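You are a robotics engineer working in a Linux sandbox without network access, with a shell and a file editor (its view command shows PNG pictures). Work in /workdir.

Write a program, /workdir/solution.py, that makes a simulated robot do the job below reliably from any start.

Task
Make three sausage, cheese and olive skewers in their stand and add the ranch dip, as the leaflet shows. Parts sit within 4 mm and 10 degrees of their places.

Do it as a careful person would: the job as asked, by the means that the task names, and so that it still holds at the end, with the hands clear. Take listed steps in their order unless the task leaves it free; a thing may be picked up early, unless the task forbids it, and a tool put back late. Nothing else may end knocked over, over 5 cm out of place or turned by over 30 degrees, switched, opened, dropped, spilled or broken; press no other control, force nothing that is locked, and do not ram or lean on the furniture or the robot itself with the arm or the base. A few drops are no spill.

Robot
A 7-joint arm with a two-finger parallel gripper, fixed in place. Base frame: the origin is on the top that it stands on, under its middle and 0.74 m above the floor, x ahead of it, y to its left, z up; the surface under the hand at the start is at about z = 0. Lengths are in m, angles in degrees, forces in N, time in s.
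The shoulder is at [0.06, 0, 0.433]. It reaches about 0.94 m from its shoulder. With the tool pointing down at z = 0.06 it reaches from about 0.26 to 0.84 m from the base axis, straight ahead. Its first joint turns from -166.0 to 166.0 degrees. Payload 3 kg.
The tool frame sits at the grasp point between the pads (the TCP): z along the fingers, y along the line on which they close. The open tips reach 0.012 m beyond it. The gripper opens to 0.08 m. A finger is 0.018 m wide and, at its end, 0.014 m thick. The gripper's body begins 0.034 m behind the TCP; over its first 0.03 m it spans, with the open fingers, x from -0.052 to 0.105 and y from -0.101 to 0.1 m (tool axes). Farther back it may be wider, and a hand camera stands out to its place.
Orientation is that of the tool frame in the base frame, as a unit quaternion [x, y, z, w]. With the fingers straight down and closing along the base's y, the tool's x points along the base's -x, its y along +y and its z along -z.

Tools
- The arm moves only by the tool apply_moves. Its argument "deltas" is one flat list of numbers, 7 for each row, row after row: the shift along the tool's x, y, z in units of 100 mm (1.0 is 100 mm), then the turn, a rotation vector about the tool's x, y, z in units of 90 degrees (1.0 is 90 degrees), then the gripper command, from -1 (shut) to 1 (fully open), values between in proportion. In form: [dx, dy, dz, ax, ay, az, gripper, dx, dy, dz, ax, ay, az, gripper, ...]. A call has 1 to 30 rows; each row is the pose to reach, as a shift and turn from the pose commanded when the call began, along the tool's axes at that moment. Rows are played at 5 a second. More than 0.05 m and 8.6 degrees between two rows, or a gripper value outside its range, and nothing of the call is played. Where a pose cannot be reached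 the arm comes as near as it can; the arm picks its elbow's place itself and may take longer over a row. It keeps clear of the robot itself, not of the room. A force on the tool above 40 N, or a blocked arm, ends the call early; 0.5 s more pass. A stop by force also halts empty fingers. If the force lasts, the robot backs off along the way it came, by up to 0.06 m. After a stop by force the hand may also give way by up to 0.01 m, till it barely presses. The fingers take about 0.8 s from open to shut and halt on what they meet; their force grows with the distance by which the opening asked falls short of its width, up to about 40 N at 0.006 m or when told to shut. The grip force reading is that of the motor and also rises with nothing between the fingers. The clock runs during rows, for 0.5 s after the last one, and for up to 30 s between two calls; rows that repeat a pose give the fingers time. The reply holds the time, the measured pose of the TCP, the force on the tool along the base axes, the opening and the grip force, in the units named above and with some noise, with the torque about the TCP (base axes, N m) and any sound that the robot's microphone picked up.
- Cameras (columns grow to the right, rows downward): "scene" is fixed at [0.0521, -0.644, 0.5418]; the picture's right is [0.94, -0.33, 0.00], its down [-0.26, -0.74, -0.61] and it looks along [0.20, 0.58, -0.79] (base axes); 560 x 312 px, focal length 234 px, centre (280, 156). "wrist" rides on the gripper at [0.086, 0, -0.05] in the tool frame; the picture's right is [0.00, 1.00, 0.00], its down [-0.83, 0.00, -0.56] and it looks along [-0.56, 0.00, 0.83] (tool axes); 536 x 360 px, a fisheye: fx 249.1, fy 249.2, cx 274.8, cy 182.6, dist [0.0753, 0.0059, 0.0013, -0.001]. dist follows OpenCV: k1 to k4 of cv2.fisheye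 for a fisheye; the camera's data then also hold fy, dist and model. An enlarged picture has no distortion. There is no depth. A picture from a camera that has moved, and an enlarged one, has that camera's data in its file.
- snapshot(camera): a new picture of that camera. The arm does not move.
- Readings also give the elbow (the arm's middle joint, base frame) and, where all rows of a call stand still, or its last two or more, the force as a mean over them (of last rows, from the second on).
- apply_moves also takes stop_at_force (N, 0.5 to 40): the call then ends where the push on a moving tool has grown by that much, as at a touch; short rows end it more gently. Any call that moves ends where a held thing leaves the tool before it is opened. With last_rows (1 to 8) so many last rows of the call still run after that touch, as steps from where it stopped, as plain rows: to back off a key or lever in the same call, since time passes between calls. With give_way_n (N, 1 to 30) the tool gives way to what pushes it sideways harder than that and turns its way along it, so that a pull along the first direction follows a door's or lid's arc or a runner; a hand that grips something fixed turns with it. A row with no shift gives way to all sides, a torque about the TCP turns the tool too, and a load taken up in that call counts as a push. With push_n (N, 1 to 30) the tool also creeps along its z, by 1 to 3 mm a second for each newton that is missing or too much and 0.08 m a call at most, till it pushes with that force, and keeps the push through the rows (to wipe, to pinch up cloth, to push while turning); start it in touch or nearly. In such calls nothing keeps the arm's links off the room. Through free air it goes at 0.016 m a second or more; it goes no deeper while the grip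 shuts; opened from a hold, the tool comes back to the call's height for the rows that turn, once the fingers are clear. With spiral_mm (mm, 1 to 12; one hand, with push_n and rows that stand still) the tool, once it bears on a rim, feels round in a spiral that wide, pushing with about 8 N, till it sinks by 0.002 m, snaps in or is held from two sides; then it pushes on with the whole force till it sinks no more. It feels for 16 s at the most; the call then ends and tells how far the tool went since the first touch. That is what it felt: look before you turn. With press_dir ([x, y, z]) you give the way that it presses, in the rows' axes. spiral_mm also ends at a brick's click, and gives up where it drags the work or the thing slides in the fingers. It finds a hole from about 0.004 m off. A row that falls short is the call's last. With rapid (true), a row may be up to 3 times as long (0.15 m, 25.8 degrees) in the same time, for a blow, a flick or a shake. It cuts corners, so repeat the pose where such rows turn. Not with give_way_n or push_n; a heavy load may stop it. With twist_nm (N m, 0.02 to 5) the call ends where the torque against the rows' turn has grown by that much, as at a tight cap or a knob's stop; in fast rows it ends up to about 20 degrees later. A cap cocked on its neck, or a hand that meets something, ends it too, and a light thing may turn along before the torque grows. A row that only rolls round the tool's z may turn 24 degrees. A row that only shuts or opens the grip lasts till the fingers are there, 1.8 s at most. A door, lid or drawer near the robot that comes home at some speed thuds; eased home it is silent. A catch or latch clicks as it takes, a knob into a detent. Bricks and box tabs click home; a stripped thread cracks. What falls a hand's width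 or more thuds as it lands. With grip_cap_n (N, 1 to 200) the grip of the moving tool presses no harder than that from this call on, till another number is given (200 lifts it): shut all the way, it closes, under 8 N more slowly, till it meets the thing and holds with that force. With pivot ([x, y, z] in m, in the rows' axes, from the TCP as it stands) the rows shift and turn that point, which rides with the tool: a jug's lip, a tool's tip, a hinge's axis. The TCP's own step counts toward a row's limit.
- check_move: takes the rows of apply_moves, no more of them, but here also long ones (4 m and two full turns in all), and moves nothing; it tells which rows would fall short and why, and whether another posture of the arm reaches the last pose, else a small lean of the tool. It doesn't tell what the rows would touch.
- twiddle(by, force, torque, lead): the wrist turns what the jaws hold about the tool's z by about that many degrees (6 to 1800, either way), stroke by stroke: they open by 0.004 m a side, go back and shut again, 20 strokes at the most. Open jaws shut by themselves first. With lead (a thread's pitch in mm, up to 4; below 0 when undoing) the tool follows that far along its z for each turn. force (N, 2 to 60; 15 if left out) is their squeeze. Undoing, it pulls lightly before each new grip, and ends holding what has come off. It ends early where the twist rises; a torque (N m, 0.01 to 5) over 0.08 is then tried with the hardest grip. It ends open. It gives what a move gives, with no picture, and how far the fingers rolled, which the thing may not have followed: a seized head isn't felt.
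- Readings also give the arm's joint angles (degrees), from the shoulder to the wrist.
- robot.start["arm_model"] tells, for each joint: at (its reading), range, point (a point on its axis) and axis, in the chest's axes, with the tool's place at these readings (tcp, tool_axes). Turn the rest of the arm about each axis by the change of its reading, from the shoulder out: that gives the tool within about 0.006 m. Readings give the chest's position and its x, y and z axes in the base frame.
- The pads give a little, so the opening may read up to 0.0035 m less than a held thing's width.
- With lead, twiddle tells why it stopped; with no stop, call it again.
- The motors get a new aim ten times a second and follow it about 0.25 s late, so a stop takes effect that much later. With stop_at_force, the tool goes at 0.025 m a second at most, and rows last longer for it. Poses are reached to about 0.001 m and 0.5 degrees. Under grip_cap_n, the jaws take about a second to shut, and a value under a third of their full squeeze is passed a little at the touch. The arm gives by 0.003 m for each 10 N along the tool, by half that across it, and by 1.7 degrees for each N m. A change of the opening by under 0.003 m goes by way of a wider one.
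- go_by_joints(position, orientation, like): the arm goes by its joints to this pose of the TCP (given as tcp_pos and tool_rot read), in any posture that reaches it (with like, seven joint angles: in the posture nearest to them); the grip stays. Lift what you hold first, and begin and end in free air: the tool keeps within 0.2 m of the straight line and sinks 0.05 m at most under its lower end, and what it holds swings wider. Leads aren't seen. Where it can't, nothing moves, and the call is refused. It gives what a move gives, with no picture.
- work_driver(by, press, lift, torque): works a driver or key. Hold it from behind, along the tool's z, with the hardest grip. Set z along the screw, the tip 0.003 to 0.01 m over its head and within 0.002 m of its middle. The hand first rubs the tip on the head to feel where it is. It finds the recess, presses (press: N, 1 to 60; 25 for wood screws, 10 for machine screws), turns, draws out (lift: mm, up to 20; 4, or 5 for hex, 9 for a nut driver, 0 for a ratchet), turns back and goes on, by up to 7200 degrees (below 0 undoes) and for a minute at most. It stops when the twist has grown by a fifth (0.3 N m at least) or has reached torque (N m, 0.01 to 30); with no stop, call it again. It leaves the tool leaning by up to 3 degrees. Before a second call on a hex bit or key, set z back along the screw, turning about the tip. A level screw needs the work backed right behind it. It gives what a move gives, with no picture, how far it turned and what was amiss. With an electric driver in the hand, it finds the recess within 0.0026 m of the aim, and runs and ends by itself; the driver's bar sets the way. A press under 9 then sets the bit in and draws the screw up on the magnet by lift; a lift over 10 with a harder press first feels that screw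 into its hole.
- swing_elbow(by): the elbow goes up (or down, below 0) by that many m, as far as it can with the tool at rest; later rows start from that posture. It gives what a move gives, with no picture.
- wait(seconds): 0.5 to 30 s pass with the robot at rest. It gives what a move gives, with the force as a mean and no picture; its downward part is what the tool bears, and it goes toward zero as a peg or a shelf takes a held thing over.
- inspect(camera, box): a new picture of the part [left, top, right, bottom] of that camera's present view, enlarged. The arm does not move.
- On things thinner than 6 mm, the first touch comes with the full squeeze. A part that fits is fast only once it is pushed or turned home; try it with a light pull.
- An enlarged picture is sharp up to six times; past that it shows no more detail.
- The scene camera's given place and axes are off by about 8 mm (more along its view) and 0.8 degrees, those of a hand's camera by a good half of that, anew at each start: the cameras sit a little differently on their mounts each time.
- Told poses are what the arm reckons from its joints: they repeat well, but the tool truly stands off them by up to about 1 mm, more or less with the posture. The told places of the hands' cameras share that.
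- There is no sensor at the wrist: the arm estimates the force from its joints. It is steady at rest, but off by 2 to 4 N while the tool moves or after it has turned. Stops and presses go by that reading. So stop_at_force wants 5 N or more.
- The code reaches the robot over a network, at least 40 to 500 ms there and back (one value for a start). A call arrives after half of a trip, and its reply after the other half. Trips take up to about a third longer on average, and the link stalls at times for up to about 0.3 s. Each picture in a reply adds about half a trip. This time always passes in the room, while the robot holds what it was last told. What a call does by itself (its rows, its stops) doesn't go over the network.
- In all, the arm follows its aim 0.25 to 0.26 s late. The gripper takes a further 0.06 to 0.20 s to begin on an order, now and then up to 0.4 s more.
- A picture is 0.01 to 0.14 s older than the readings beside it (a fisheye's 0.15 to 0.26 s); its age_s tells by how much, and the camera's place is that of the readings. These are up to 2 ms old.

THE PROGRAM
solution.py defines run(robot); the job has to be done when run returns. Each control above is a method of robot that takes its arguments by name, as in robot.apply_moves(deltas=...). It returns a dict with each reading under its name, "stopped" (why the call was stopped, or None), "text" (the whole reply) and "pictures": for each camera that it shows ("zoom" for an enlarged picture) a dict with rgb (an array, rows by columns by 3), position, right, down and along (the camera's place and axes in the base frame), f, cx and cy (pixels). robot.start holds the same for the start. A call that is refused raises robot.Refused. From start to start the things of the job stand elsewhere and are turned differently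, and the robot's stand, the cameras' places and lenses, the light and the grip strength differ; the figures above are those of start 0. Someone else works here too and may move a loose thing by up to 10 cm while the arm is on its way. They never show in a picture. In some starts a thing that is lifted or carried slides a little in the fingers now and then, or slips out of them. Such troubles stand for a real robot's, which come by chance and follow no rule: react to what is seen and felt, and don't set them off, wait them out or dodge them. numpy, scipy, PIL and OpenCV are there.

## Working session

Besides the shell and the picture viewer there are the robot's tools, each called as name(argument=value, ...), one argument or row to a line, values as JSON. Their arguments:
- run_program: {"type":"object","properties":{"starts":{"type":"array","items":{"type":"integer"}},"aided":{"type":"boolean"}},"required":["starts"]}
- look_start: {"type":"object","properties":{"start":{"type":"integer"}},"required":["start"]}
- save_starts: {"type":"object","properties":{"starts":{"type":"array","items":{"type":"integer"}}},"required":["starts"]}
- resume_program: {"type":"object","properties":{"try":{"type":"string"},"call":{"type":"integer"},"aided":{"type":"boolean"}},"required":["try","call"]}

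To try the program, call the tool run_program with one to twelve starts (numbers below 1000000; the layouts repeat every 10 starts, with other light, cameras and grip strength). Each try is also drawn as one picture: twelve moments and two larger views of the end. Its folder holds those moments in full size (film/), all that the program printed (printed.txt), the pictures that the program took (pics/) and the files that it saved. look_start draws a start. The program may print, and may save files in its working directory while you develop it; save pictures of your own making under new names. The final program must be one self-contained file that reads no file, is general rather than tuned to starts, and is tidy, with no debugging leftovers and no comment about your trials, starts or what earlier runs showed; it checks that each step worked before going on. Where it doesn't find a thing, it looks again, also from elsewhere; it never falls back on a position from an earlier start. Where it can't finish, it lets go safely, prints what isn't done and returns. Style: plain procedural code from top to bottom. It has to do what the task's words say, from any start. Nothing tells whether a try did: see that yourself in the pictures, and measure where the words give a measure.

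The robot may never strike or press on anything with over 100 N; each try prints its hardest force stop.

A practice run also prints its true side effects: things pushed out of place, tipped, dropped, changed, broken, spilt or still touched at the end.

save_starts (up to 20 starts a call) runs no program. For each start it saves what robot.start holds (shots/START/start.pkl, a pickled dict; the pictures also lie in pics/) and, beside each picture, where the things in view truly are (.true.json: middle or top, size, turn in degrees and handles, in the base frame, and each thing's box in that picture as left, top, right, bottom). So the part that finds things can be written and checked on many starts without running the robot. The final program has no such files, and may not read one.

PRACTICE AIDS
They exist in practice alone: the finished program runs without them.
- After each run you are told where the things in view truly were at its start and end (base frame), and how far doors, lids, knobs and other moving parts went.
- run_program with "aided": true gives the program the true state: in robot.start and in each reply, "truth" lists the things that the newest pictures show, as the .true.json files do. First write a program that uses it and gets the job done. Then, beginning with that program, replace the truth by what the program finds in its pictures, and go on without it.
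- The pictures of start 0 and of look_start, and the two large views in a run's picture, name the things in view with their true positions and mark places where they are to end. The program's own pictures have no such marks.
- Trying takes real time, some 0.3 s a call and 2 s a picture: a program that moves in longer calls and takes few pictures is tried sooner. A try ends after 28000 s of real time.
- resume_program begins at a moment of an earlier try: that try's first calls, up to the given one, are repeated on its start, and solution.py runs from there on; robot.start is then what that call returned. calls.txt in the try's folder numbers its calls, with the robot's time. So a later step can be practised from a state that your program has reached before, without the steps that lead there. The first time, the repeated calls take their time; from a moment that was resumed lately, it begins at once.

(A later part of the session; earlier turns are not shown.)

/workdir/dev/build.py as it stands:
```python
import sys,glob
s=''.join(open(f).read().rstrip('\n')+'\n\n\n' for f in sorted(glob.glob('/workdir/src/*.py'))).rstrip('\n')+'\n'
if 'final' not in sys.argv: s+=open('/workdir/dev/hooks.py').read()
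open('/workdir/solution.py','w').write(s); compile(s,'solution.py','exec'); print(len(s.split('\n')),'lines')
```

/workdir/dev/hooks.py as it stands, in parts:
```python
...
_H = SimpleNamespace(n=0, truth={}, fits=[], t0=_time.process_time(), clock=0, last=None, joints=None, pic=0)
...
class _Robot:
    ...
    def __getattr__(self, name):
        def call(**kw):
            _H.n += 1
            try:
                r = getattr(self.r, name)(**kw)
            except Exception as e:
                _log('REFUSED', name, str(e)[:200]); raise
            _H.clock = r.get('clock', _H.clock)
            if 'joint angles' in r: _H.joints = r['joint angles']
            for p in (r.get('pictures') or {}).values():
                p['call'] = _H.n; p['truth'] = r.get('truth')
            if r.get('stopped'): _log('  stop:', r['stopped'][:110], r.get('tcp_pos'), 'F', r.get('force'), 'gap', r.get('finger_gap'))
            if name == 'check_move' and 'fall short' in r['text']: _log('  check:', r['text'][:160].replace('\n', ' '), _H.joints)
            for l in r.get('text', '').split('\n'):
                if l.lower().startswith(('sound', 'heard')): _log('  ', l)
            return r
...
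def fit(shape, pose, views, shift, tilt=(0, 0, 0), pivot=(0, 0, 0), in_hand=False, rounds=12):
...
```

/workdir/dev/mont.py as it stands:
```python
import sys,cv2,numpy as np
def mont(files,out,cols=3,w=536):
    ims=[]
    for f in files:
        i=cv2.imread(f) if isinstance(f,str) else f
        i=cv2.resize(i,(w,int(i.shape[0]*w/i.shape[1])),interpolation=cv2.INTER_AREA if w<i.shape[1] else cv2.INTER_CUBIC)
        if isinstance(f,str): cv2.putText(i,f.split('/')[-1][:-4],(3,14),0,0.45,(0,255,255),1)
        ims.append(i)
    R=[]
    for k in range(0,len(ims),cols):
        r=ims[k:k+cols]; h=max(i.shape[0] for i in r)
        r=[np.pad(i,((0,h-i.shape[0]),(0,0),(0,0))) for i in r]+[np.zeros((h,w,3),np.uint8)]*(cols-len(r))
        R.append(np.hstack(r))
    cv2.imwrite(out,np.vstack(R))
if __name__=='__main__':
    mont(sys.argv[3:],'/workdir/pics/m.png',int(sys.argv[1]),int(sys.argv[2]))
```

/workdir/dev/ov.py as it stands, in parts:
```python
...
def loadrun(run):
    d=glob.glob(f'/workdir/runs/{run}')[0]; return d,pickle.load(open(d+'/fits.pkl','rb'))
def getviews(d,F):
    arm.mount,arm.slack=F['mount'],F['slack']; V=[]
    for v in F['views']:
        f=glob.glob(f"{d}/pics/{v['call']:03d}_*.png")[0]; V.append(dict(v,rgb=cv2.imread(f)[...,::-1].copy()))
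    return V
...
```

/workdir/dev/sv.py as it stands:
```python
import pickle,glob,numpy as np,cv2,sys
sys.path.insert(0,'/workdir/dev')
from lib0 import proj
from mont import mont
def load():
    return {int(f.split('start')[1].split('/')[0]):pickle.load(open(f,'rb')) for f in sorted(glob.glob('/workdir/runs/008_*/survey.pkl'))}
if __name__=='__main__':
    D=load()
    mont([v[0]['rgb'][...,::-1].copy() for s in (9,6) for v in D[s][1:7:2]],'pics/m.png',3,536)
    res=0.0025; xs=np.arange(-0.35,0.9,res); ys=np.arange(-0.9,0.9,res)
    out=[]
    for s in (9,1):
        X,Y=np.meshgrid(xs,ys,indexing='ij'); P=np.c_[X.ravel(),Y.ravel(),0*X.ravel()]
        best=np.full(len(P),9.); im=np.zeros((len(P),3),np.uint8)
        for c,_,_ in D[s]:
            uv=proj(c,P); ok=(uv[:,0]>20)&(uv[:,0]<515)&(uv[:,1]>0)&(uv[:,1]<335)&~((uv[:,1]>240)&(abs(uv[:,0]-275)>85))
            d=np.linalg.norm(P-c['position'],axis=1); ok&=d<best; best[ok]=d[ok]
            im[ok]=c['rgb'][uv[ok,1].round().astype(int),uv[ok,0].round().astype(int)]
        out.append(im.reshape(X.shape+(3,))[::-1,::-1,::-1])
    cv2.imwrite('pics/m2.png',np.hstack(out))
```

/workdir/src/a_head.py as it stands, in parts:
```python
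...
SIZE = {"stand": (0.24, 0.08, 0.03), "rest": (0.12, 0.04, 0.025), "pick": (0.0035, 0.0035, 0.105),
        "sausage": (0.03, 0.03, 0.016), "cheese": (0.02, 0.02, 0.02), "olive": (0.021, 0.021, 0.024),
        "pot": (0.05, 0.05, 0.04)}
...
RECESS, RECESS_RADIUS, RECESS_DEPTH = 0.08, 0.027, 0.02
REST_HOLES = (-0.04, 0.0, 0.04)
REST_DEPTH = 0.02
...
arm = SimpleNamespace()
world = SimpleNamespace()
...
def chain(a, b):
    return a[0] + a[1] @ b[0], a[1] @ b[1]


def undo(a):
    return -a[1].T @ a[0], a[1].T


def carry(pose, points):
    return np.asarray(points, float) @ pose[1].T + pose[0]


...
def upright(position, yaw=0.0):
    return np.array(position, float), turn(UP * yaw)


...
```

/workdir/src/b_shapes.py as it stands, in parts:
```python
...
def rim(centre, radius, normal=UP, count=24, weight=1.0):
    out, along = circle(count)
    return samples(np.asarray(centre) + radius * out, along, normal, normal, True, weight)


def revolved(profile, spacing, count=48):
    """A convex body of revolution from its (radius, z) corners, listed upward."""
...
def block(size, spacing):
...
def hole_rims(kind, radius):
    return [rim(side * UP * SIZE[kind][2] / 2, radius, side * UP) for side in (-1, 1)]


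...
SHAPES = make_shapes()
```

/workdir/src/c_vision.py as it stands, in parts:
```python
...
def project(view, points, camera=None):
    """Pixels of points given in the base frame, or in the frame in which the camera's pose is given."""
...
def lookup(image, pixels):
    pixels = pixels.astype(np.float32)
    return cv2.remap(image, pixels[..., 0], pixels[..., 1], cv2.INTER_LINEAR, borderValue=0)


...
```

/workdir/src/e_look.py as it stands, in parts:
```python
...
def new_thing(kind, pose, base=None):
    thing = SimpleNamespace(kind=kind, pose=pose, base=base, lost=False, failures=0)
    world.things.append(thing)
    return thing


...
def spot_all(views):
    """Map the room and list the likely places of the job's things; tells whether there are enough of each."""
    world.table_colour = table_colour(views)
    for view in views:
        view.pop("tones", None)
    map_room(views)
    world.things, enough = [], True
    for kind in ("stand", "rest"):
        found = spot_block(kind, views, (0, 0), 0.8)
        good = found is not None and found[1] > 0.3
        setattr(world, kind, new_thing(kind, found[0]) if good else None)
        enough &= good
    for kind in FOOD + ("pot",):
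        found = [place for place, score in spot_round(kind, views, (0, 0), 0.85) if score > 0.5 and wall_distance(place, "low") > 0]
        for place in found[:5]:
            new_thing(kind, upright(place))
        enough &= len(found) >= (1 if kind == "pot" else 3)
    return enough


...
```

run_program(
  starts=[2],
  aided=true,
)

```text
start 2: the program crashed; ended at 123 s after 39 calls; force stops 0; side effects: skewer pick2 is still touched; picture: runs/009_start2/film.png
truly, at the start (base frame, m): skewer stand middle [0.387, -0.317, 0.015], turned -90.0 degrees; sausage slice middle [0.14, -0.171, 0.008], turned 16.0 degrees; cheese cube middle [0.295, -0.351, 0.01], turned -64.0 degrees; green olive middle [0.128, -0.312, 0.012], turned 88.0 degrees; steel pick middle [0.195, -0.274, 0.058], turned -97.0 degrees; sausage slice middle [0.251, -0.111, 0.015], turned -129.0 degrees; cheese cube middle [0.256, -0.434, 0.01], turned 72.0 degrees; green olive middle [0.434, -0.48, 0.019], turned -174.0 degrees; steel pick middle [0.19, -0.313, 0.058], turned -97.0 degrees; sausage slice middle [0.293, -0.279, 0.008], turned -5.0 degrees; cheese cube middle [0.267, -0.163, 0.017], turned -176.0 degrees; green olive middle [0.393, -0.459, 0.01], turned 3.0 degrees; steel pick middle [0.185, -0.353, 0.058], turned -97.0 degrees; ranch pot middle [0.273, -0.601, 0.02], turned -125.0 degrees; skewer leaflet middle [0.57, -0.297, 0.133], turned -92.0 degrees; pick rest middle [0.192, -0.313, 0.013], turned -97.0 degrees
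truly, at the end (base frame, m): skewer stand middle [0.387, -0.317, 0.015], turned -90.0 degrees; sausage slice middle [0.14, -0.171, 0.008], turned 16.0 degrees; cheese cube middle [0.295, -0.351, 0.01], turned -64.0 degrees; green olive middle [0.128, -0.312, 0.012], turned 88.0 degrees; steel pick middle [0.195, -0.273, 0.058], turned -98.0 degrees; sausage slice middle [0.251, -0.111, 0.015], turned -129.0 degrees; cheese cube middle [0.256, -0.434, 0.01], turned 72.0 degrees; green olive middle [0.434, -0.48, 0.019], turned -174.0 degrees; steel pick middle [0.189, -0.313, 0.057], turned -98.0 degrees; sausage slice middle [0.293, -0.279, 0.008], turned -5.0 degrees; cheese cube middle [0.267, -0.163, 0.017], turned -176.0 degrees; green olive middle [0.393, -0.459, 0.01], turned 3.0 degrees; steel pick middle [0.182, -0.354, 0.057], turned -99.0 degrees; ranch pot middle [0.273, -0.601, 0.02], turned -125.0 degrees; pick rest middle [0.191, -0.314, 0.012], turned -98.0 degrees; narrow tasting plate middle [0.34, -0.512, 0.004], turned -90.0 degrees
66] d=8.4 yaw -90 tilt 0.0 err [-2.5 -1.1 -8.4] true yaw -90.0 tilt 0
[19 56s] fit#1 calibrate stand s=0.50 at [ 0.3845 -0.3182  0.0067] d=0.1 yaw -90 tilt 0.5 err [-2.5 -1.2 -8.3] true yaw -90.0 tilt 0
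[22 62s] fit#2 calibrate stand s=0.48 at [ 0.3857 -0.314   0.0142] d=5.7 yaw -90 tilt 0.0 err [-1.3  3.  -0.8] true yaw -90.0 tilt 0
[22 62s] fit#3 calibrate stand s=0.48 at [ 0.3856 -0.3139  0.0141] d=0.2 yaw -90 tilt 0.3 err [-1.4  3.1 -0.9] true yaw -90.0 tilt 0
[25 66s] fit#4 calibrate stand s=0.40 at [ 0.3867 -0.3179  0.0152] d=0.3 yaw -91 tilt 0.0 err [-0.3 -0.9  0.2] true yaw -90.0 tilt 0
[25 66s] fit#5 calibrate stand s=0.40 at [ 0.3867 -0.3178  0.0152] d=0.1 yaw -91 tilt 0.1 err [-0.3 -0.8  0.2] true yaw -90.0 tilt 0
calibrated False
True
[ 0.001   0.003  -0.0086] [ 0.12191578 -0.22677388 -0.05164968]
[28 100s] fit#6 run pot s=0.68 at [ 0.2737 -0.6017  0.0183] d=4.4 yaw 0 tilt 0.0 err [ 0.7 -0.7 -1.7] true yaw -125.0 tilt 0
[31 105s] fit#7 run pot s=0.46 at [ 0.2758 -0.601   0.0171] d=6.6 yaw 0 tilt 0.0 err [ 2.8  0.  -2.9] true yaw -125.0 tilt 0
[34 111s] fit#8 run olive s=0.13 at [ 0.3939 -0.4592  0.0133] d=4.2 yaw 0 tilt 0.0 err [ 0.9 -0.2  3.3] true yaw 3.0 tilt 97
[37 118s] fit#9 run olive s=0.14 at [ 0.393  -0.4571  0.0067] d=6.7 yaw 0 tilt 0.0 err [-0.   1.9 -3.3] true yaw 3.0 tilt 97
[39 123s] cpu 78 joints [-65.1, 31.7, -10.7, 138.2, 11.8, 40.8, -9.6]
Traceback (most recent call last):
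  File "solution.py", line 883, in run
    _run0(_Robot(robot))
    ~~~~~^^^^^^^^^^^^^^^
  File "solution.py", line 808, in run
    look_at(thing.pose[0], 0.15, yaw, tilt)
    ~~~~~~~^^^^^^^^^^^^^^^^^^^^^^^^^^^^^^^^
  File "solution.py", line 693, in look_at
    if in_reach(pose) and gaps(pose, max(arm.gap, arm.opening), points, arm.load is not None)[:-1].min() > 0.025 and travel(pose):
                                                                                                                     ~~~~~~^^^^^^
  File "solution.py", line 659, in travel
    go(*path, step=0.025 if arm.load else 0.04)
    ~~^^^^^^^^^^^^^^^^^^^^^^^^^^^^^^^^^^^^^^^^^
  File "solution.py", line 615, in go
    raise Trouble(f"the hand did not get where it should ({stopped or 'out of reach'})")
<run_path>.Trouble: the hand did not get where it should (out of reach)
```

View /workdir/runs/009_start2/film.png

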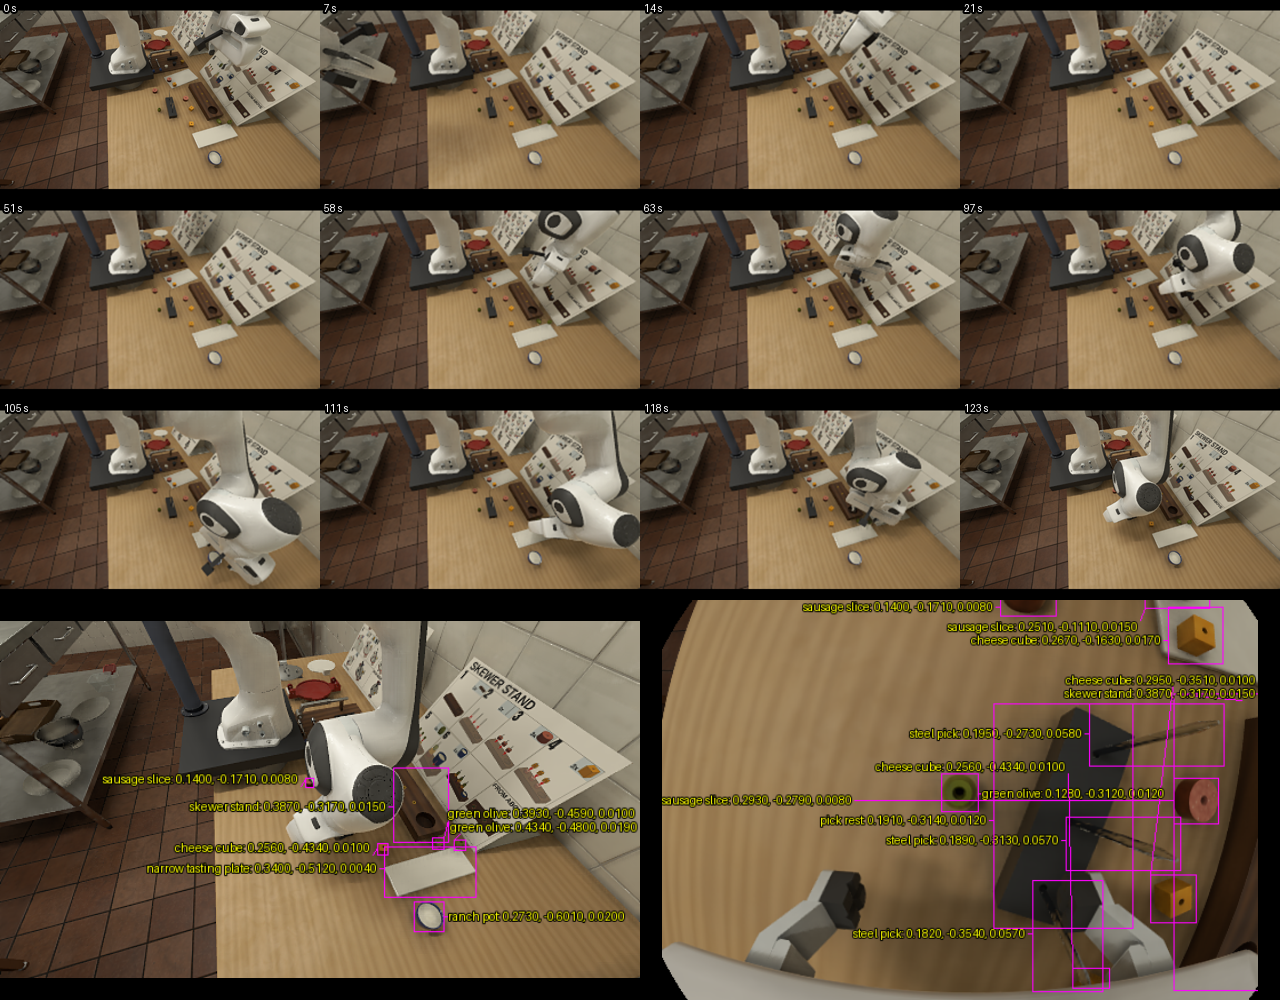

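```bash
cd /workdir && head -c 600 runs/009_start2/printed.txt; tail -4 runs/009_start2/calls.txt; python3 dev/ov.py 009_start2 4 450 1 3 5 6 7 8 9
```

```text
[19 56s] fit#0 calibrate stand s=0.49 at [ 0.3845 -0.3181  0.0066] d=8.4 yaw -90 tilt 0.0 err [-2.5 -1.1 -8.4] true yaw -90.0 tilt 0
[19 56s] fit#1 calibrate stand s=0.50 at [ 0.3845 -0.3182  0.0067] d=0.1 yaw -90 tilt 0.5 err [-2.5 -1.2 -8.3] true yaw -90.0 tilt 0
[22 62s] fit#2 calibrate stand s=0.48 at [ 0.3857 -0.314   0.0142] d=5.7 yaw -90 tilt 0.0 err [-1.3  3.  -0.8] true yaw -90.0 tilt 0
[22 62s] fit#3 calibrate stand s=0.48 at [ 0.3856 -0.3139  0.0141] d=0.2 yaw -90 tilt 0.3 err [-1.4  3.1 -0.9] true yaw -90.0 tilt 0
[25 66s] fit#4 calibrate stand s=0.40 at [ 0.3867 -0.3179  0.0152] d36 117.7 s apply_moves
37 117.8 s inspect
38 118.8 s check_move
39 123.4 s apply_movesTraceback (most recent call last):
  File "/workdir/dev/ov.py", line 24, in <module>
    for v in getviews(d,F): out.append(draw(v,SHAPES[F['kind']],F['out'][0],F['in_hand'],f"#{k} c{v['call']} {F['out'][1]:.2f}"))
             ~~~~~~~~^^^^^
  File "/workdir/dev/ov.py", line 12, in getviews
    f=glob.glob(f"{d}/pics/{v['call']:03d}_*.png")[0]; V.append(dict(v,rgb=cv2.imread(f)[...,::-1].copy()))
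      ~~~~~~~~~~~~~~~~~~~~~~~~~~~~~~~~~~~~~~~~~~~~^^^
IndexError: list index out of range
```

View /workdir/pics/m.png

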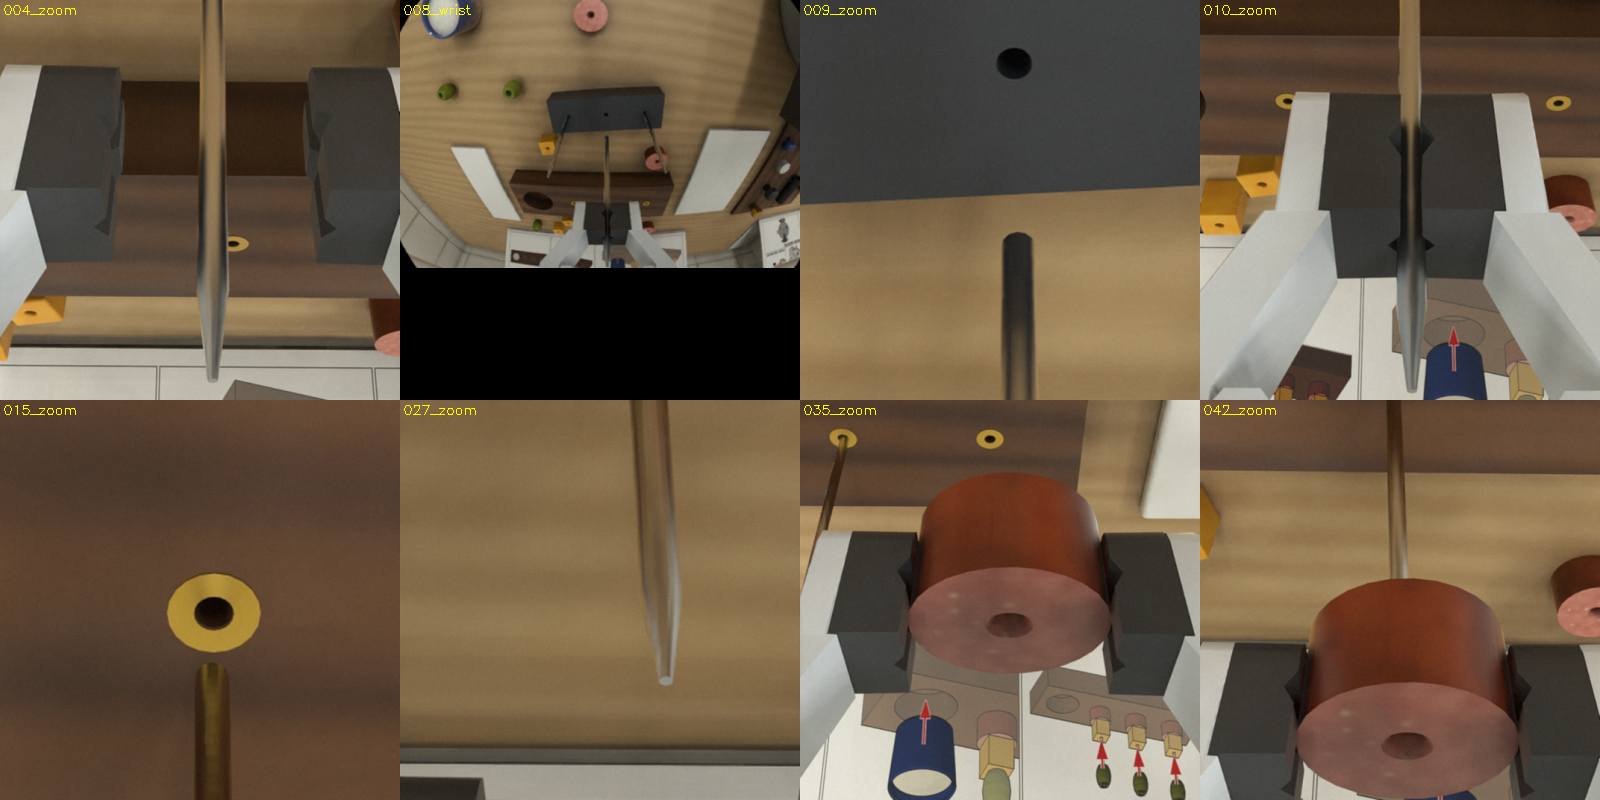

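```bash
cd /workdir && ls runs/009_start2/pics | grep png | tr '\n' ' '; cat runs/009_start2/calls.txt | awk '{printf "%s:%s ",$1,$4}'; cat runs/009_start2/pics/*zoom.json | head -c 500
```

```text
000_scene.png 000_wrist.png 002_wrist.png 005_wrist.png 007_wrist.png 009_wrist.png 012_wrist.png 014_wrist.png 016_wrist.png 019_wrist.png 023_zoom.png 027_zoom.png 031_zoom.png 035_zoom.png 039_zoom.png 043_zoom.png 047_zoom.png 1:wait 2:snapshot 3:apply_moves 4:snapshot 5:apply_moves 6:snapshot 7:apply_moves 8:snapshot 9:apply_moves 10:snapshot 11:apply_moves 12:snapshot 13:apply_moves 14:snapshot 15:apply_moves 16:snapshot 17:check_move 18:apply_moves 19:inspect 20:check_move 21:apply_moves 22:inspect 23:check_move 24:apply_moves 25:inspect 26:check_move 27:apply_moves 28:inspect 29:check_move 30:apply_moves 31:inspect 32:check_move 33:apply_moves 34:inspect 35:check_move 36:apply_moves 37:inspect 38:check_move 39:apply_moves {"position": [0.3392, -0.2732, 0.2671], "right": [0.6995, 0.7146, 0.0031], "down": [0.6922, -0.6787, 0.2458], "along": [0.1777, -0.1698, -0.9693], "f": 422.6, "cx": 253.1, "cy": 289.2, "age_s": 0.169}{"position": [0.4532, -0.2523, 0.2261], "right": [0.7102, -0.704, -0.0024], "down": [-0.6404, -0.6474, 0.4132], "along": [-0.2925, -0.2919, -0.9107], "f": 380.8, "cx": 298.2, "cy": 308.8, "age_s": 0.164}{"position": [0.3853, -0.2992, 0.2259], "right": [0.9999, 0.015, 0.002], "down": [0.0149, -0.9972
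```

```bash
cd /workdir && python3 - <<'E'
s=open('dev/ov.py').read()
s=s.replace('''        f=glob.glob(f"{d}/pics/{v['call']:03d}_*.png")[0]; V.append''','''        f=picfile(d,v); V.append''')
s=s.replace('def getviews','''import json,functools
@functools.cache
def index(d): return [(f[:-4]+'png',json.load(open(f))) for f in sorted(glob.glob(d+'/pics/*.json')) if not f.endswith('true.json') and 'scene' not in f and '/000_' not in f]
def picfile(d,v):
    c=[(k,f) for k,(f,j) in enumerate(index(d)) if np.allclose(j['position'],v['position'],atol=1e-5) and abs(j['f']-v['f'])<1e-3 and abs(j['cx']-v['cx'])+abs(j['cy']-v['cy'])<1e-3]
    return min(c,key=lambda t:abs(t[0]-v.get('pic',0)))[1]
def getviews''')
open('dev/ov.py','w').write(s)
s=open('dev/hooks.py').read()
s=s.replace("p['call'] = _H.n;","p['call'] = _H.n; p['pic'] = _H.pic; _H.pic += 1;")
open('dev/hooks.py','w').write(s)
E
python3 dev/ov.py 009_start2 4 480 1 3 5 6 7 8 9
```

```text
(no output)
```

View /workdir/pics/m.png

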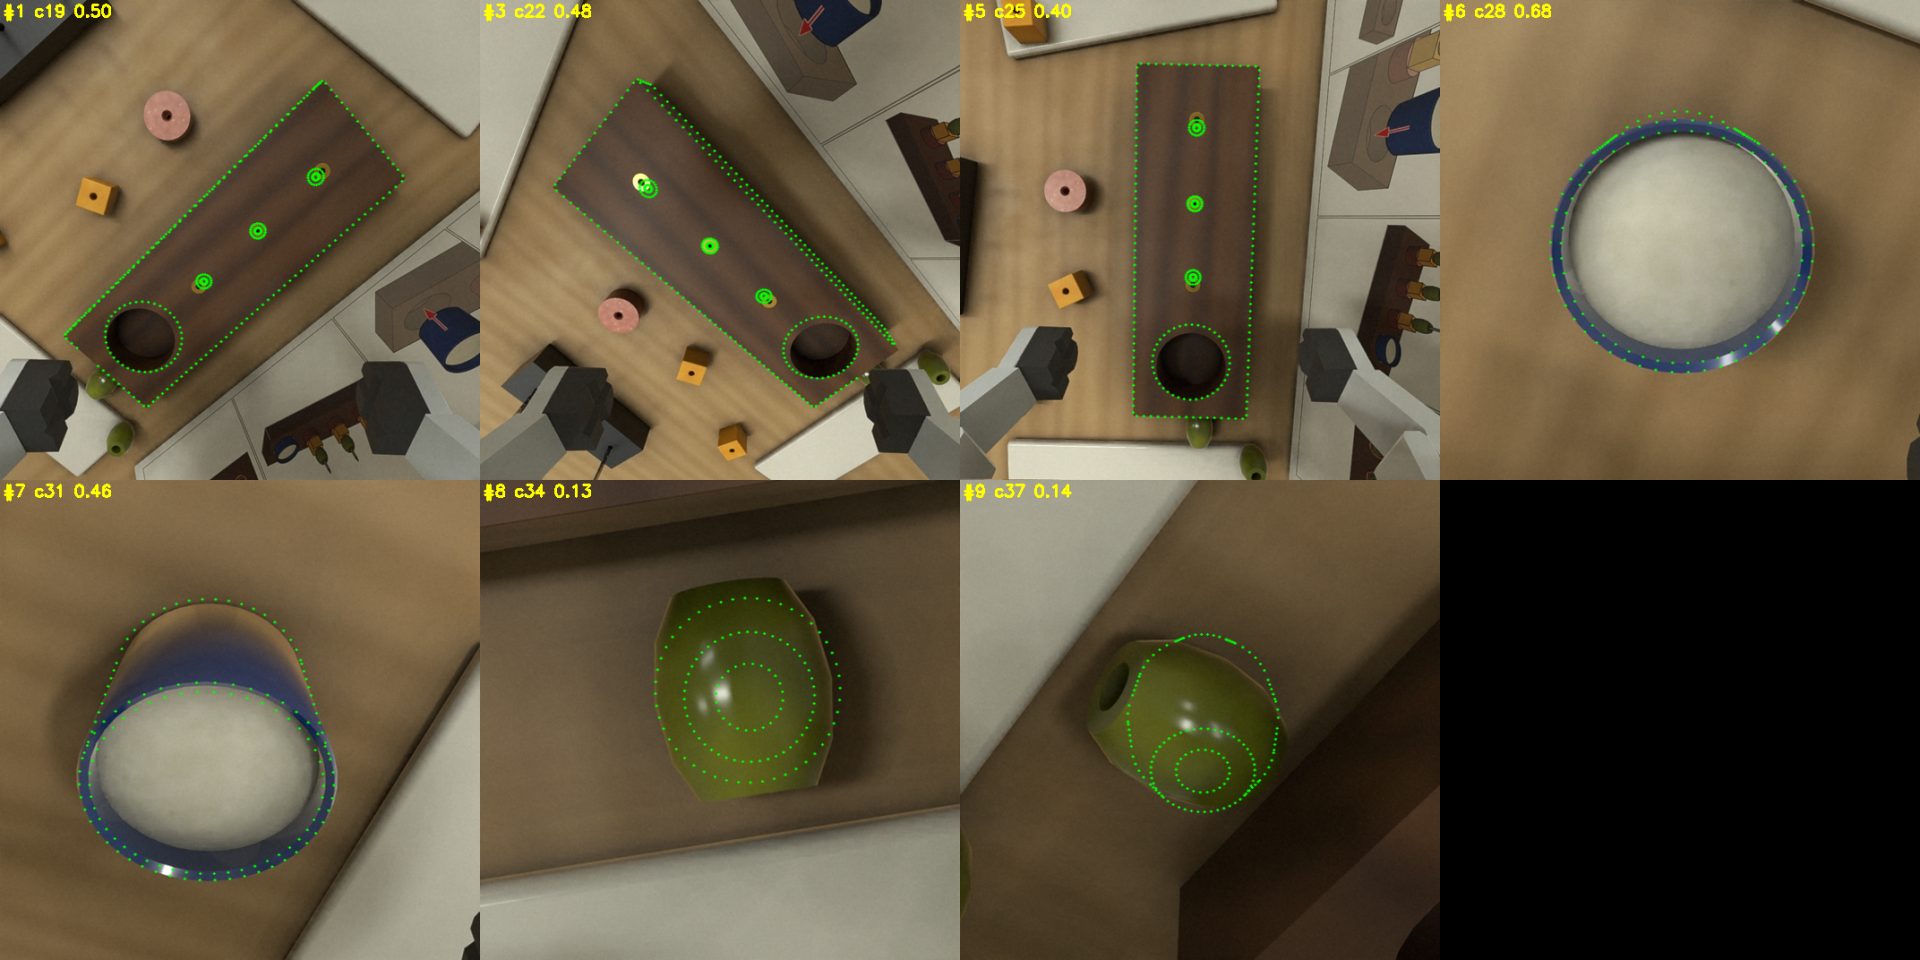

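```bash
cd /workdir && cat > dev/t2.py <<'E'
import sys; sys.path.insert(0,'dev')
from ov import *
import ov
from sv import load
d,P=loadrun('009_start2')
for k in (1,3,5):
    F=P['fits'][k]; V=getviews(d,F); st=F['out'][0]
    for x in (-0.085,-0.03,0.025):
        p,s=fit(SHAPES['socket'],chain(st,upright((x,0,0.015))),V,(0.003,0.003,0)); print(np.round(carry(undo(st),p[0])*1000,1),round(s,2),end=' ')
    best=max((fit(rim((0,0,0),r,count=60),chain(st,upright((0.08,0,0.015))),V,(0.002,0.002,0))[::-1]+(r,) for r in np.arange(0.022,0.028,0.0005)),key=lambda t:t[0]); print('recess',round(best[0],2),np.round(carry(undo(st),best[1][0])*1000,1),best[2])
D=load(); out=[]
for s,V in D.items():
    arm.slack=0.005; views=[]
    for c,tr,r in V:
        tool=(np.array(r['tcp_pos']),Rotation.from_quat(r['tool_rot']).as_matrix()); told=(c['position'],np.c_[c['right'],c['down'],c['along']])
        if not views: arm.mount=chain(undo(tool),told)
        views.append(dict(c,tool=chain(told,undo(arm.mount)),gap=0.08))
    t=[t for _,tr,_ in V for t in tr if t['name']=='skewer stand'][0]
    v=min(views,key=lambda v:np.linalg.norm(project(v,t['centre'])-(275,150)))
    st,m=fit(SHAPES['stand'],upright(t['centre'],t['yaw']),[v],0.006,(0,0,2),rounds=16)
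    x,y=np.meshgrid(np.arange(-130,130,0.5)/1000,np.arange(-45,45,0.5)/1000)
    im=lookup(v['rgb'][...,::-1].copy(),project(v,carry(st,np.dstack([x,y,0*x+0.015]))))
    for xx in (-85,-30,25,80): cv2.line(im,((xx+130)*2,40),((xx+130)*2,70),(0,255,0))
    out.append(im)
mont(out,'pics/m.png',3,520)
E
python3 dev/t2.py
```

```text
[-85.1   0.1  15. ] 0.65 [-30.    0.1  15. ] 0.66 [25.1  0.1 15. ] 0.63 recess 0.79 [83.1  0.1 15. ] 0.024
[-85.1  -0.1  15. ] 0.67 [-29.9  -0.1  15. ] 0.61 [25.4 -0.1 15. ] 0.6 recess 0.8 [83.2 -0.1 15. ] 0.024
[-85.1  -0.1  15. ] 0.65 [-29.9  -0.   15. ] 0.63 [25.2 -0.  15. ] 0.64 recess 0.79 [83.1  0.  15. ] 0.024
```

View /workdir/pics/m.png

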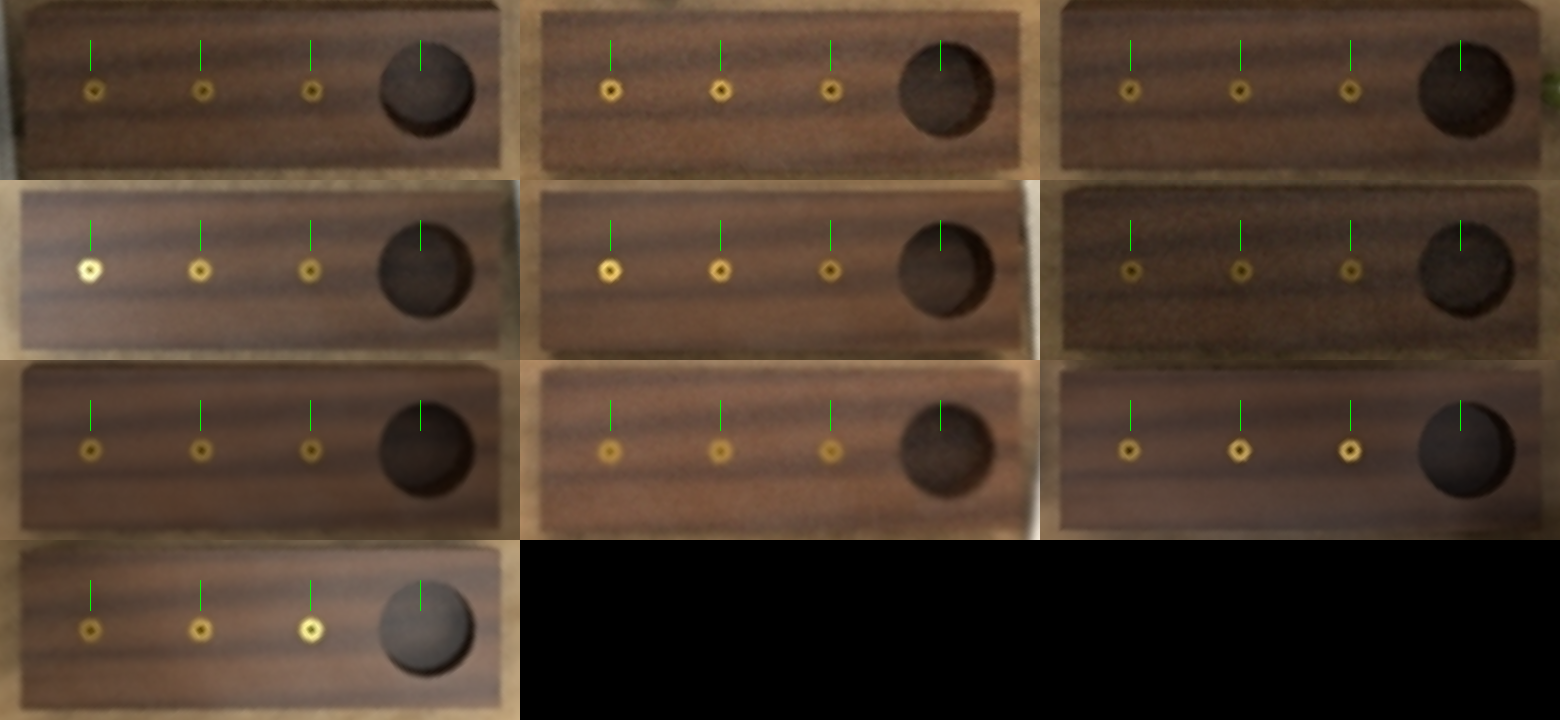

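```bash
cd /workdir && sed -i 's/^SOCKETS = .*/SOCKETS = (-0.085, -0.03, 0.025)/; s/^RECESS, RECESS_RADIUS, RECESS_DEPTH = .*/RECESS, RECESS_RADIUS, RECESS_DEPTH = 0.083, 0.024, 0.02/' src/a_head.py && python3 - <<'E'
s=open('src/e_look.py').read()
s=s.replace('''        enough &= good
''','''        enough &= good
    for x in REST_HOLES if world.rest else ():
        new_thing("pick", chain(world.rest.pose, upright((x, 0, (SIZE["rest"][2] + SIZE["pick"][2]) / 2 - REST_DEPTH))), world.rest)
''')
open('src/e_look.py','w').write(s)
E
python3 dev/build.py
```

```text
889 lines
```

run_program(
  starts=[2],
  aided=true,
)

```text
start 2: the program ran to its end; ended at 231 s after 90 calls; force stops 0; side effects: none; picture: runs/010_start2/film.png
truly, at the start (base frame, m): skewer stand middle [0.387, -0.317, 0.015], turned -90.0 degrees; sausage slice middle [0.14, -0.171, 0.008], turned 16.0 degrees; cheese cube middle [0.295, -0.351, 0.01], turned -64.0 degrees; green olive middle [0.128, -0.312, 0.012], turned 88.0 degrees; steel pick middle [0.195, -0.274, 0.058], turned -97.0 degrees; sausage slice middle [0.251, -0.111, 0.015], turned -129.0 degrees; cheese cube middle [0.256, -0.434, 0.01], turned 72.0 degrees; green olive middle [0.434, -0.48, 0.019], turned -174.0 degrees; steel pick middle [0.19, -0.313, 0.058], turned -97.0 degrees; sausage slice middle [0.293, -0.279, 0.008], turned -5.0 degrees; cheese cube middle [0.267, -0.163, 0.017], turned -176.0 degrees; green olive middle [0.393, -0.459, 0.01], turned 3.0 degrees; steel pick middle [0.185, -0.353, 0.058], turned -97.0 degrees; ranch pot middle [0.273, -0.601, 0.02], turned -125.0 degrees; skewer leaflet middle [0.57, -0.297, 0.133], turned -92.0 degrees; pick rest middle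 [0.192, -0.313, 0.013], turned -97.0 degrees
truly, at the end (base frame, m): skewer stand middle [0.387, -0.317, 0.015], turned -90.0 degrees; sausage slice middle [0.14, -0.171, 0.008], turned 16.0 degrees; cheese cube middle [0.295, -0.351, 0.01], turned -64.0 degrees; green olive middle [0.128, -0.312, 0.012], turned 88.0 degrees; steel pick middle [0.195, -0.274, 0.058], turned -97.0 degrees; sausage slice middle [0.251, -0.111, 0.015], turned -129.0 degrees; cheese cube middle [0.256, -0.434, 0.01], turned 72.0 degrees; green olive middle [0.434, -0.48, 0.019], turned -174.0 degrees; steel pick middle [0.19, -0.313, 0.058], turned -97.0 degrees; sausage slice middle [0.293, -0.279, 0.008], turned -5.0 degrees; cheese cube middle [0.267, -0.163, 0.017], turned -176.0 degrees; green olive middle [0.393, -0.459, 0.01], turned 3.0 degrees; steel pick middle [0.185, -0.353, 0.058], turned -97.0 degrees; ranch pot middle [0.273, -0.601, 0.02], turned -125.0 degrees; pick rest middle [0.192, -0.313, 0.013], turned -97.0 degrees; narrow tasting plate middle [0.34, -0.512, 0.004], turned -90.0 degrees
.0 err [-0.4 -0.6 -0.8] true yaw -90.0 tilt 0
[34 82s] fit#11 calibrate stand s=0.67 at [ 0.3865 -0.3176  0.0141] d=0.1 yaw -90 tilt 0.4 err [-0.5 -0.6 -0.9] true yaw -90.0 tilt 0
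calibrated True
True
[ 0.0002  0.0034 -0.0079] [ 0.27083295 -0.34352139 -0.27177179]
[38 121s] fit#12 run pot s=0.65 at [ 0.2736 -0.6019  0.0168] d=5.5 yaw 0 tilt 0.0 err [ 0.6 -0.9 -3.2] true yaw -125.0 tilt 0
[41 126s] fit#13 run pot s=0.47 at [ 0.2761 -0.6009  0.0159] d=6.4 yaw 0 tilt 0.0 err [ 3.1  0.1 -4.1] true yaw -125.0 tilt 0
[44 133s] fit#14 run olive s=0.14 at [ 0.3959 -0.4563  0.0147] d=6.6 yaw 0 tilt 0.0 err [2.9 2.7 4.7] true yaw 3.0 tilt 97
[47 139s] fit#15 run olive s=0.15 at [ 0.3898 -0.4626  0.0109] d=5.2 yaw 0 tilt 0.0 err [-3.2 -3.6  0.9] true yaw 3.0 tilt 97
[51 149s] fit#16 run olive s=0.63 at [ 0.1284 -0.3124  0.0097] d=3.5 yaw 0 tilt 0.0 err [ 0.4 -0.4 -2.3] true yaw 88.0 tilt 0
[54 156s] fit#17 run olive s=0.67 at [ 0.1283 -0.3123  0.0113] d=2.5 yaw 0 tilt 0.0 err [ 0.3 -0.3 -0.7] true yaw 88.0 tilt 0
[57 164s] fit#18 run olive s=0.67 at [ 0.4338 -0.4805  0.0169] d=6.5 yaw 0 tilt 0.0 err [-0.2 -0.5 -2.1] true yaw -174.0 tilt 0
[61 173s] fit#19 run olive s=0.66 at [ 0.4345 -0.4802  0.0175] d=6.7 yaw 0 tilt 0.0 err [ 0.5 -0.2 -1.5] true yaw -174.0 tilt 0
[64 180s] fit#20 run sausage s=0.78 at [ 0.14   -0.1716  0.0068] d=1.5 yaw 0 tilt 0.0 err [ 0.  -0.6 -1.2] true yaw 16.0 tilt 0
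[67 187s] fit#21 run sausage s=0.71 at [ 0.1401 -0.1718  0.0074] d=0.9 yaw 0 tilt 0.0 err [ 0.1 -0.8 -0.6] true yaw 16.0 tilt 0
[71 196s] fit#22 run cheese s=0.64 at [ 0.2558 -0.4348  0.0076] d=3.4 yaw -19 tilt 0.0 err [-0.2 -0.8 -2.4] true yaw 72.0 tilt 0
[74 201s] fit#23 run cheese s=0.59 at [ 0.2573 -0.4345  0.0061] d=5.0 yaw -18 tilt 0.0 err [ 1.3 -0.5 -3.9] true yaw 72.0 tilt 0
[77 206s] fit#24 run stand s=0.72 at [ 0.3868 -0.3174  0.0142] d=1.5 yaw -90 tilt 0.0 err [-0.2 -0.4 -0.8] true yaw -90.0 tilt 0
[80 211s] fit#25 run stand s=0.69 at [ 0.3865 -0.318   0.0146] d=1.3 yaw -90 tilt 0.0 err [-0.5 -1.  -0.4] true yaw -90.0 tilt 0
[83 216s] fit#26 run stand s=0.62 at [ 0.387  -0.3179  0.0144] d=1.8 yaw -90 tilt 0.0 err [ 0.  -0.9 -0.6] true yaw -90.0 tilt 0
[87 226s] fit#27 run rest s=0.71 at [ 0.1923 -0.3131  0.0113] d=1.4 yaw 83 tilt 0.0 err [ 0.3 -0.1 -1.7] true yaw -97.0 tilt 0
[90 230s] fit#28 run rest s=0.77 at [ 0.1922 -0.314   0.0114] d=1.8 yaw 82 tilt 0.0 err [ 0.2 -1.  -1.6] true yaw -97.0 tilt 0
[90 230s] cpu 96 joints [-109.4, 11.1, 30.3, 162.9, -37.1, 9.4, -65.7]
```

```bash
cd /workdir && python3 dev/ov.py 010_start2 4 480 16 17 20 21 22 23 25 27
```

```text
(no output)
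```

View /workdir/pics/m.png

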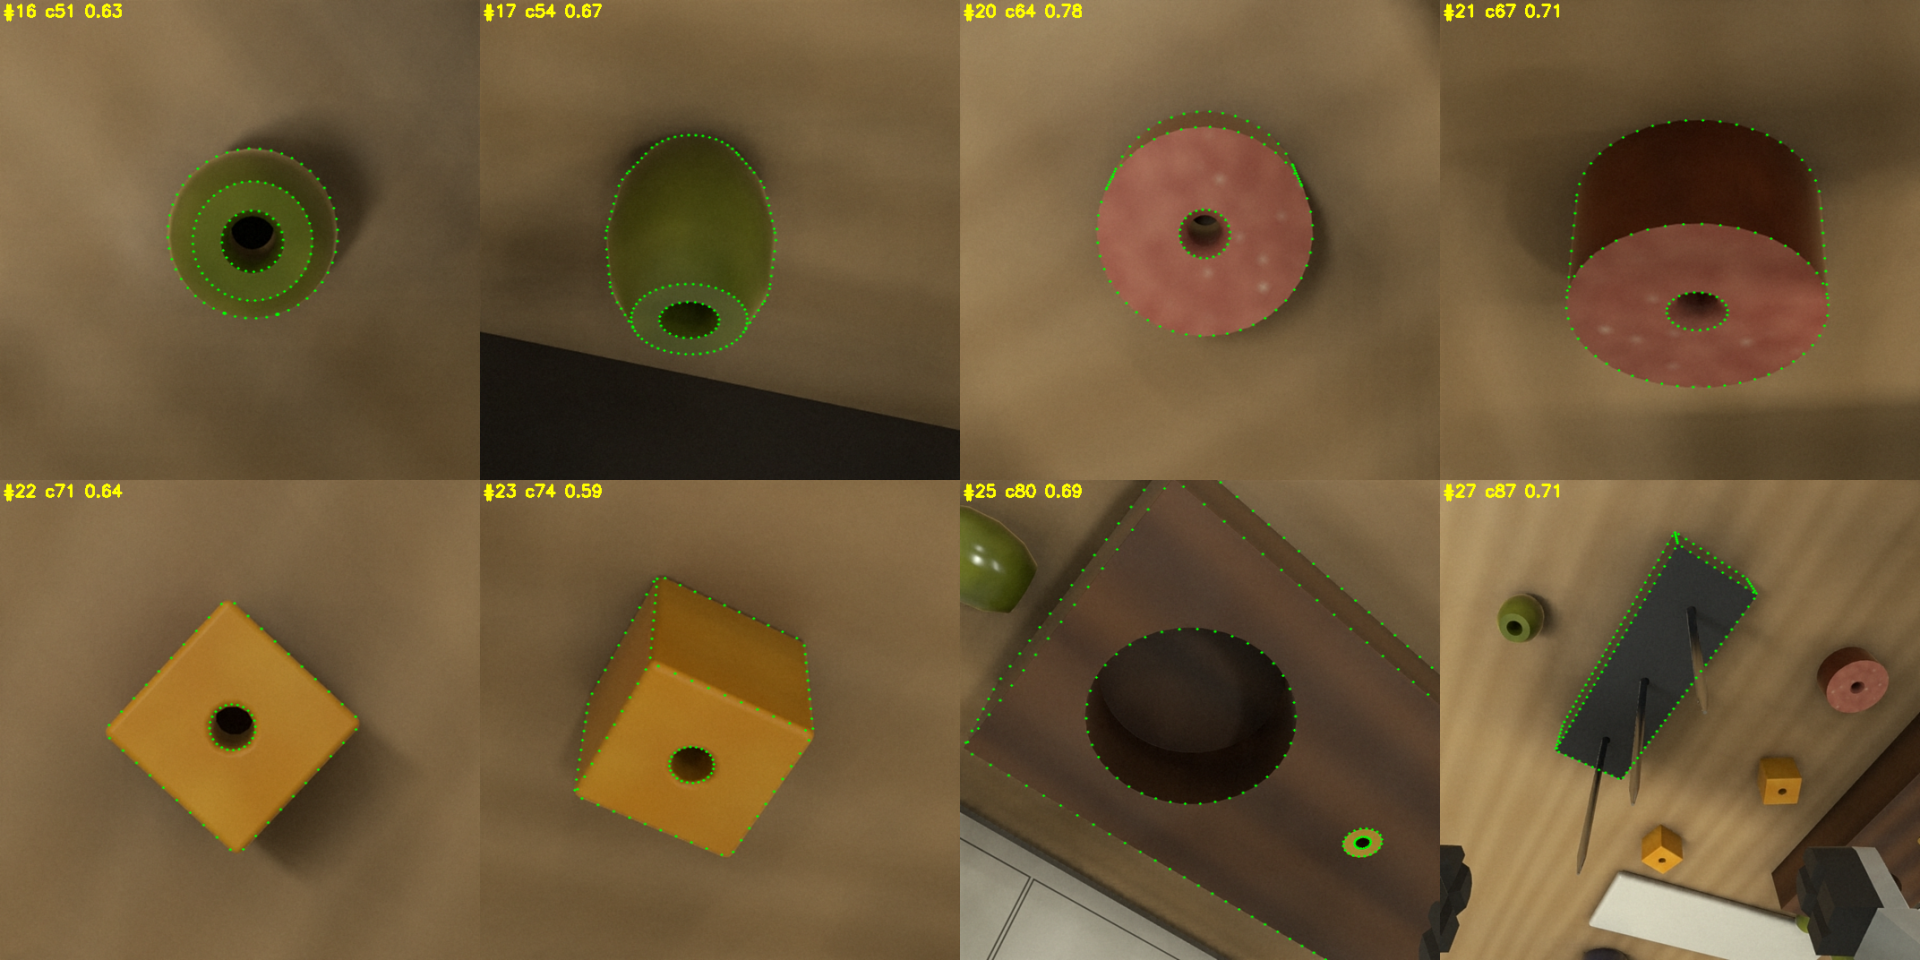

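```bash
cd /workdir && cat > dev/t3.py <<'E'
import sys; sys.path.insert(0,'dev')
from ov import *
d,P=loadrun('010_start2')
def data(ks): return [(getviews(d,P['fits'][k]),P['fits'][k]['out'][0]) for k in ks]
def search(name,make,x0,steps,D,z,yaw=0):
    x=np.array(x0,float)
    poses=[(np.r_[p[0][:2],zz],p[1]) for (V,p),zz in zip(D,z)]
    poses=[fit(make(x),p,V,(0.003,0.003,0),(0,0,yaw))[0] for (V,_),p in zip(D,poses)]
    def f(x): return np.mean([fit(make(x),p,V,(0.0004,0.0004,0),(0,0,yaw/4),rounds=5)[1] for (V,_),p in zip(D,poses)])
    best=f(x)
    for it in range(3):
        for i,s in enumerate(steps):
            for m in (-3,-2,-1,1,2,3) if s else ():
                y=x.copy(); y[i]+=m*s/(1+it); v=f(y)
                if v>best+0.002: best,xb=v,y; x=y
        poses=[fit(make(x),p,V,(0.002,0.002,0),(0,0,yaw))[0] for (V,_),p in zip(D,poses)]
    print(name,np.round(x*1000,2),round(best,3),flush=True)
search('cheese',lambda x:np.vstack([block([x[0],x[0],x[1]],0.002)]+hole_rims('cheese',x[2])),[0.0196,0.0196,0.0025],[1e-4,1e-4,1e-4],data([22,23]),[0.0093]*2,2)
search('olive',lambda x:np.vstack([revolved([(x[0],-0.012),(x[1],-x[2]),(x[3],0),(x[1],x[2]),(x[0],0.012)],0.0015)]+hole_rims('olive',x[4])),[0.0068,0.0096,0.0066,0.0105,0.0035],[1e-4,1e-4,3e-4,1e-4,1e-4],data([16,17,18,19]),[0.0113]*2+[0.0183]*2)
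search('pot',lambda x:np.vstack([revolved([(x[0],-0.02),(x[1],0.02)],0.004),rim((0,0,0.02),x[2],count=48),rim((0,0,x[3]),x[4],count=48)]),[0.021,0.025,0.023,0.013,0.022],[3e-4,1.5e-4,2e-4,1e-3,2e-4],data([12,13]),[0.0193]*2)
for k in (24,25,26):
    V,p=data([k])[0]
    print([(z,round(fit(rim((0,0,0),0.024,count=80),chain(p,upright((RECESS,0,0.015-z/1000))),V,0,rounds=0)[1],2)) for z in range(10,28)])
E
python3 dev/t3.py
```

```text
cheese [19.3 19.1  2.4] 0.551
olive [ 6.8   9.4   6.9  10.3   3.53] 0.711
pot [20.7  24.62 22.6  14.5  22.  ] 0.632
[(10, np.float64(0.11)), (11, np.float64(0.12)), (12, np.float64(0.14)), (13, np.float64(0.18)), (14, np.float64(0.21)), (15, np.float64(0.25)), (16, np.float64(0.29)), (17, np.float64(0.36)), (18, np.float64(0.48)), (19, np.float64(0.63)), (20, np.float64(0.73)), (21, np.float64(0.74)), (22, np.float64(0.65)), (23, np.float64(0.49)), (24, np.float64(0.33)), (25, np.float64(0.21)), (26, np.float64(0.14)), (27, np.float64(0.1))]
[(10, np.float64(0.09)), (11, np.float64(0.07)), (12, np.float64(0.08)), (13, np.float64(0.07)), (14, np.float64(0.09)), (15, np.float64(0.09)), (16, np.float64(0.06)), (17, np.float64(0.06)), (18, np.float64(0.07)), (19, np.float64(0.05)), (20, np.float64(0.06)), (21, np.float64(0.23)), (22, np.float64(0.28)), (23, np.float64(0.06)), (24, np.float64(0.03)), (25, np.float64(0.03)), (26, np.float64(0.05)), (27, np.float64(0.05))]
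[(10, np.float64(0.09)), (11, np.float64(0.09)), (12, np.float64(0.1)), (13, np.float64(0.06)), (14, np.float64(0.06)), (15, np.float64(0.06)), (16, np.float64(0.05)), (17, np.float64(0.04)), (18, np.float64(0.06)), (19, np.float64(0.07)), (20, np.float64(0.09)), (21, np.float64(0.11)), (22, np.float64(0.11)), (23, np.float64(0.06)), (24, np.float64(0.04)), (25, np.float64(0.04)), (26, np.float64(0.04)), (27, np.float64(0.06))]
```

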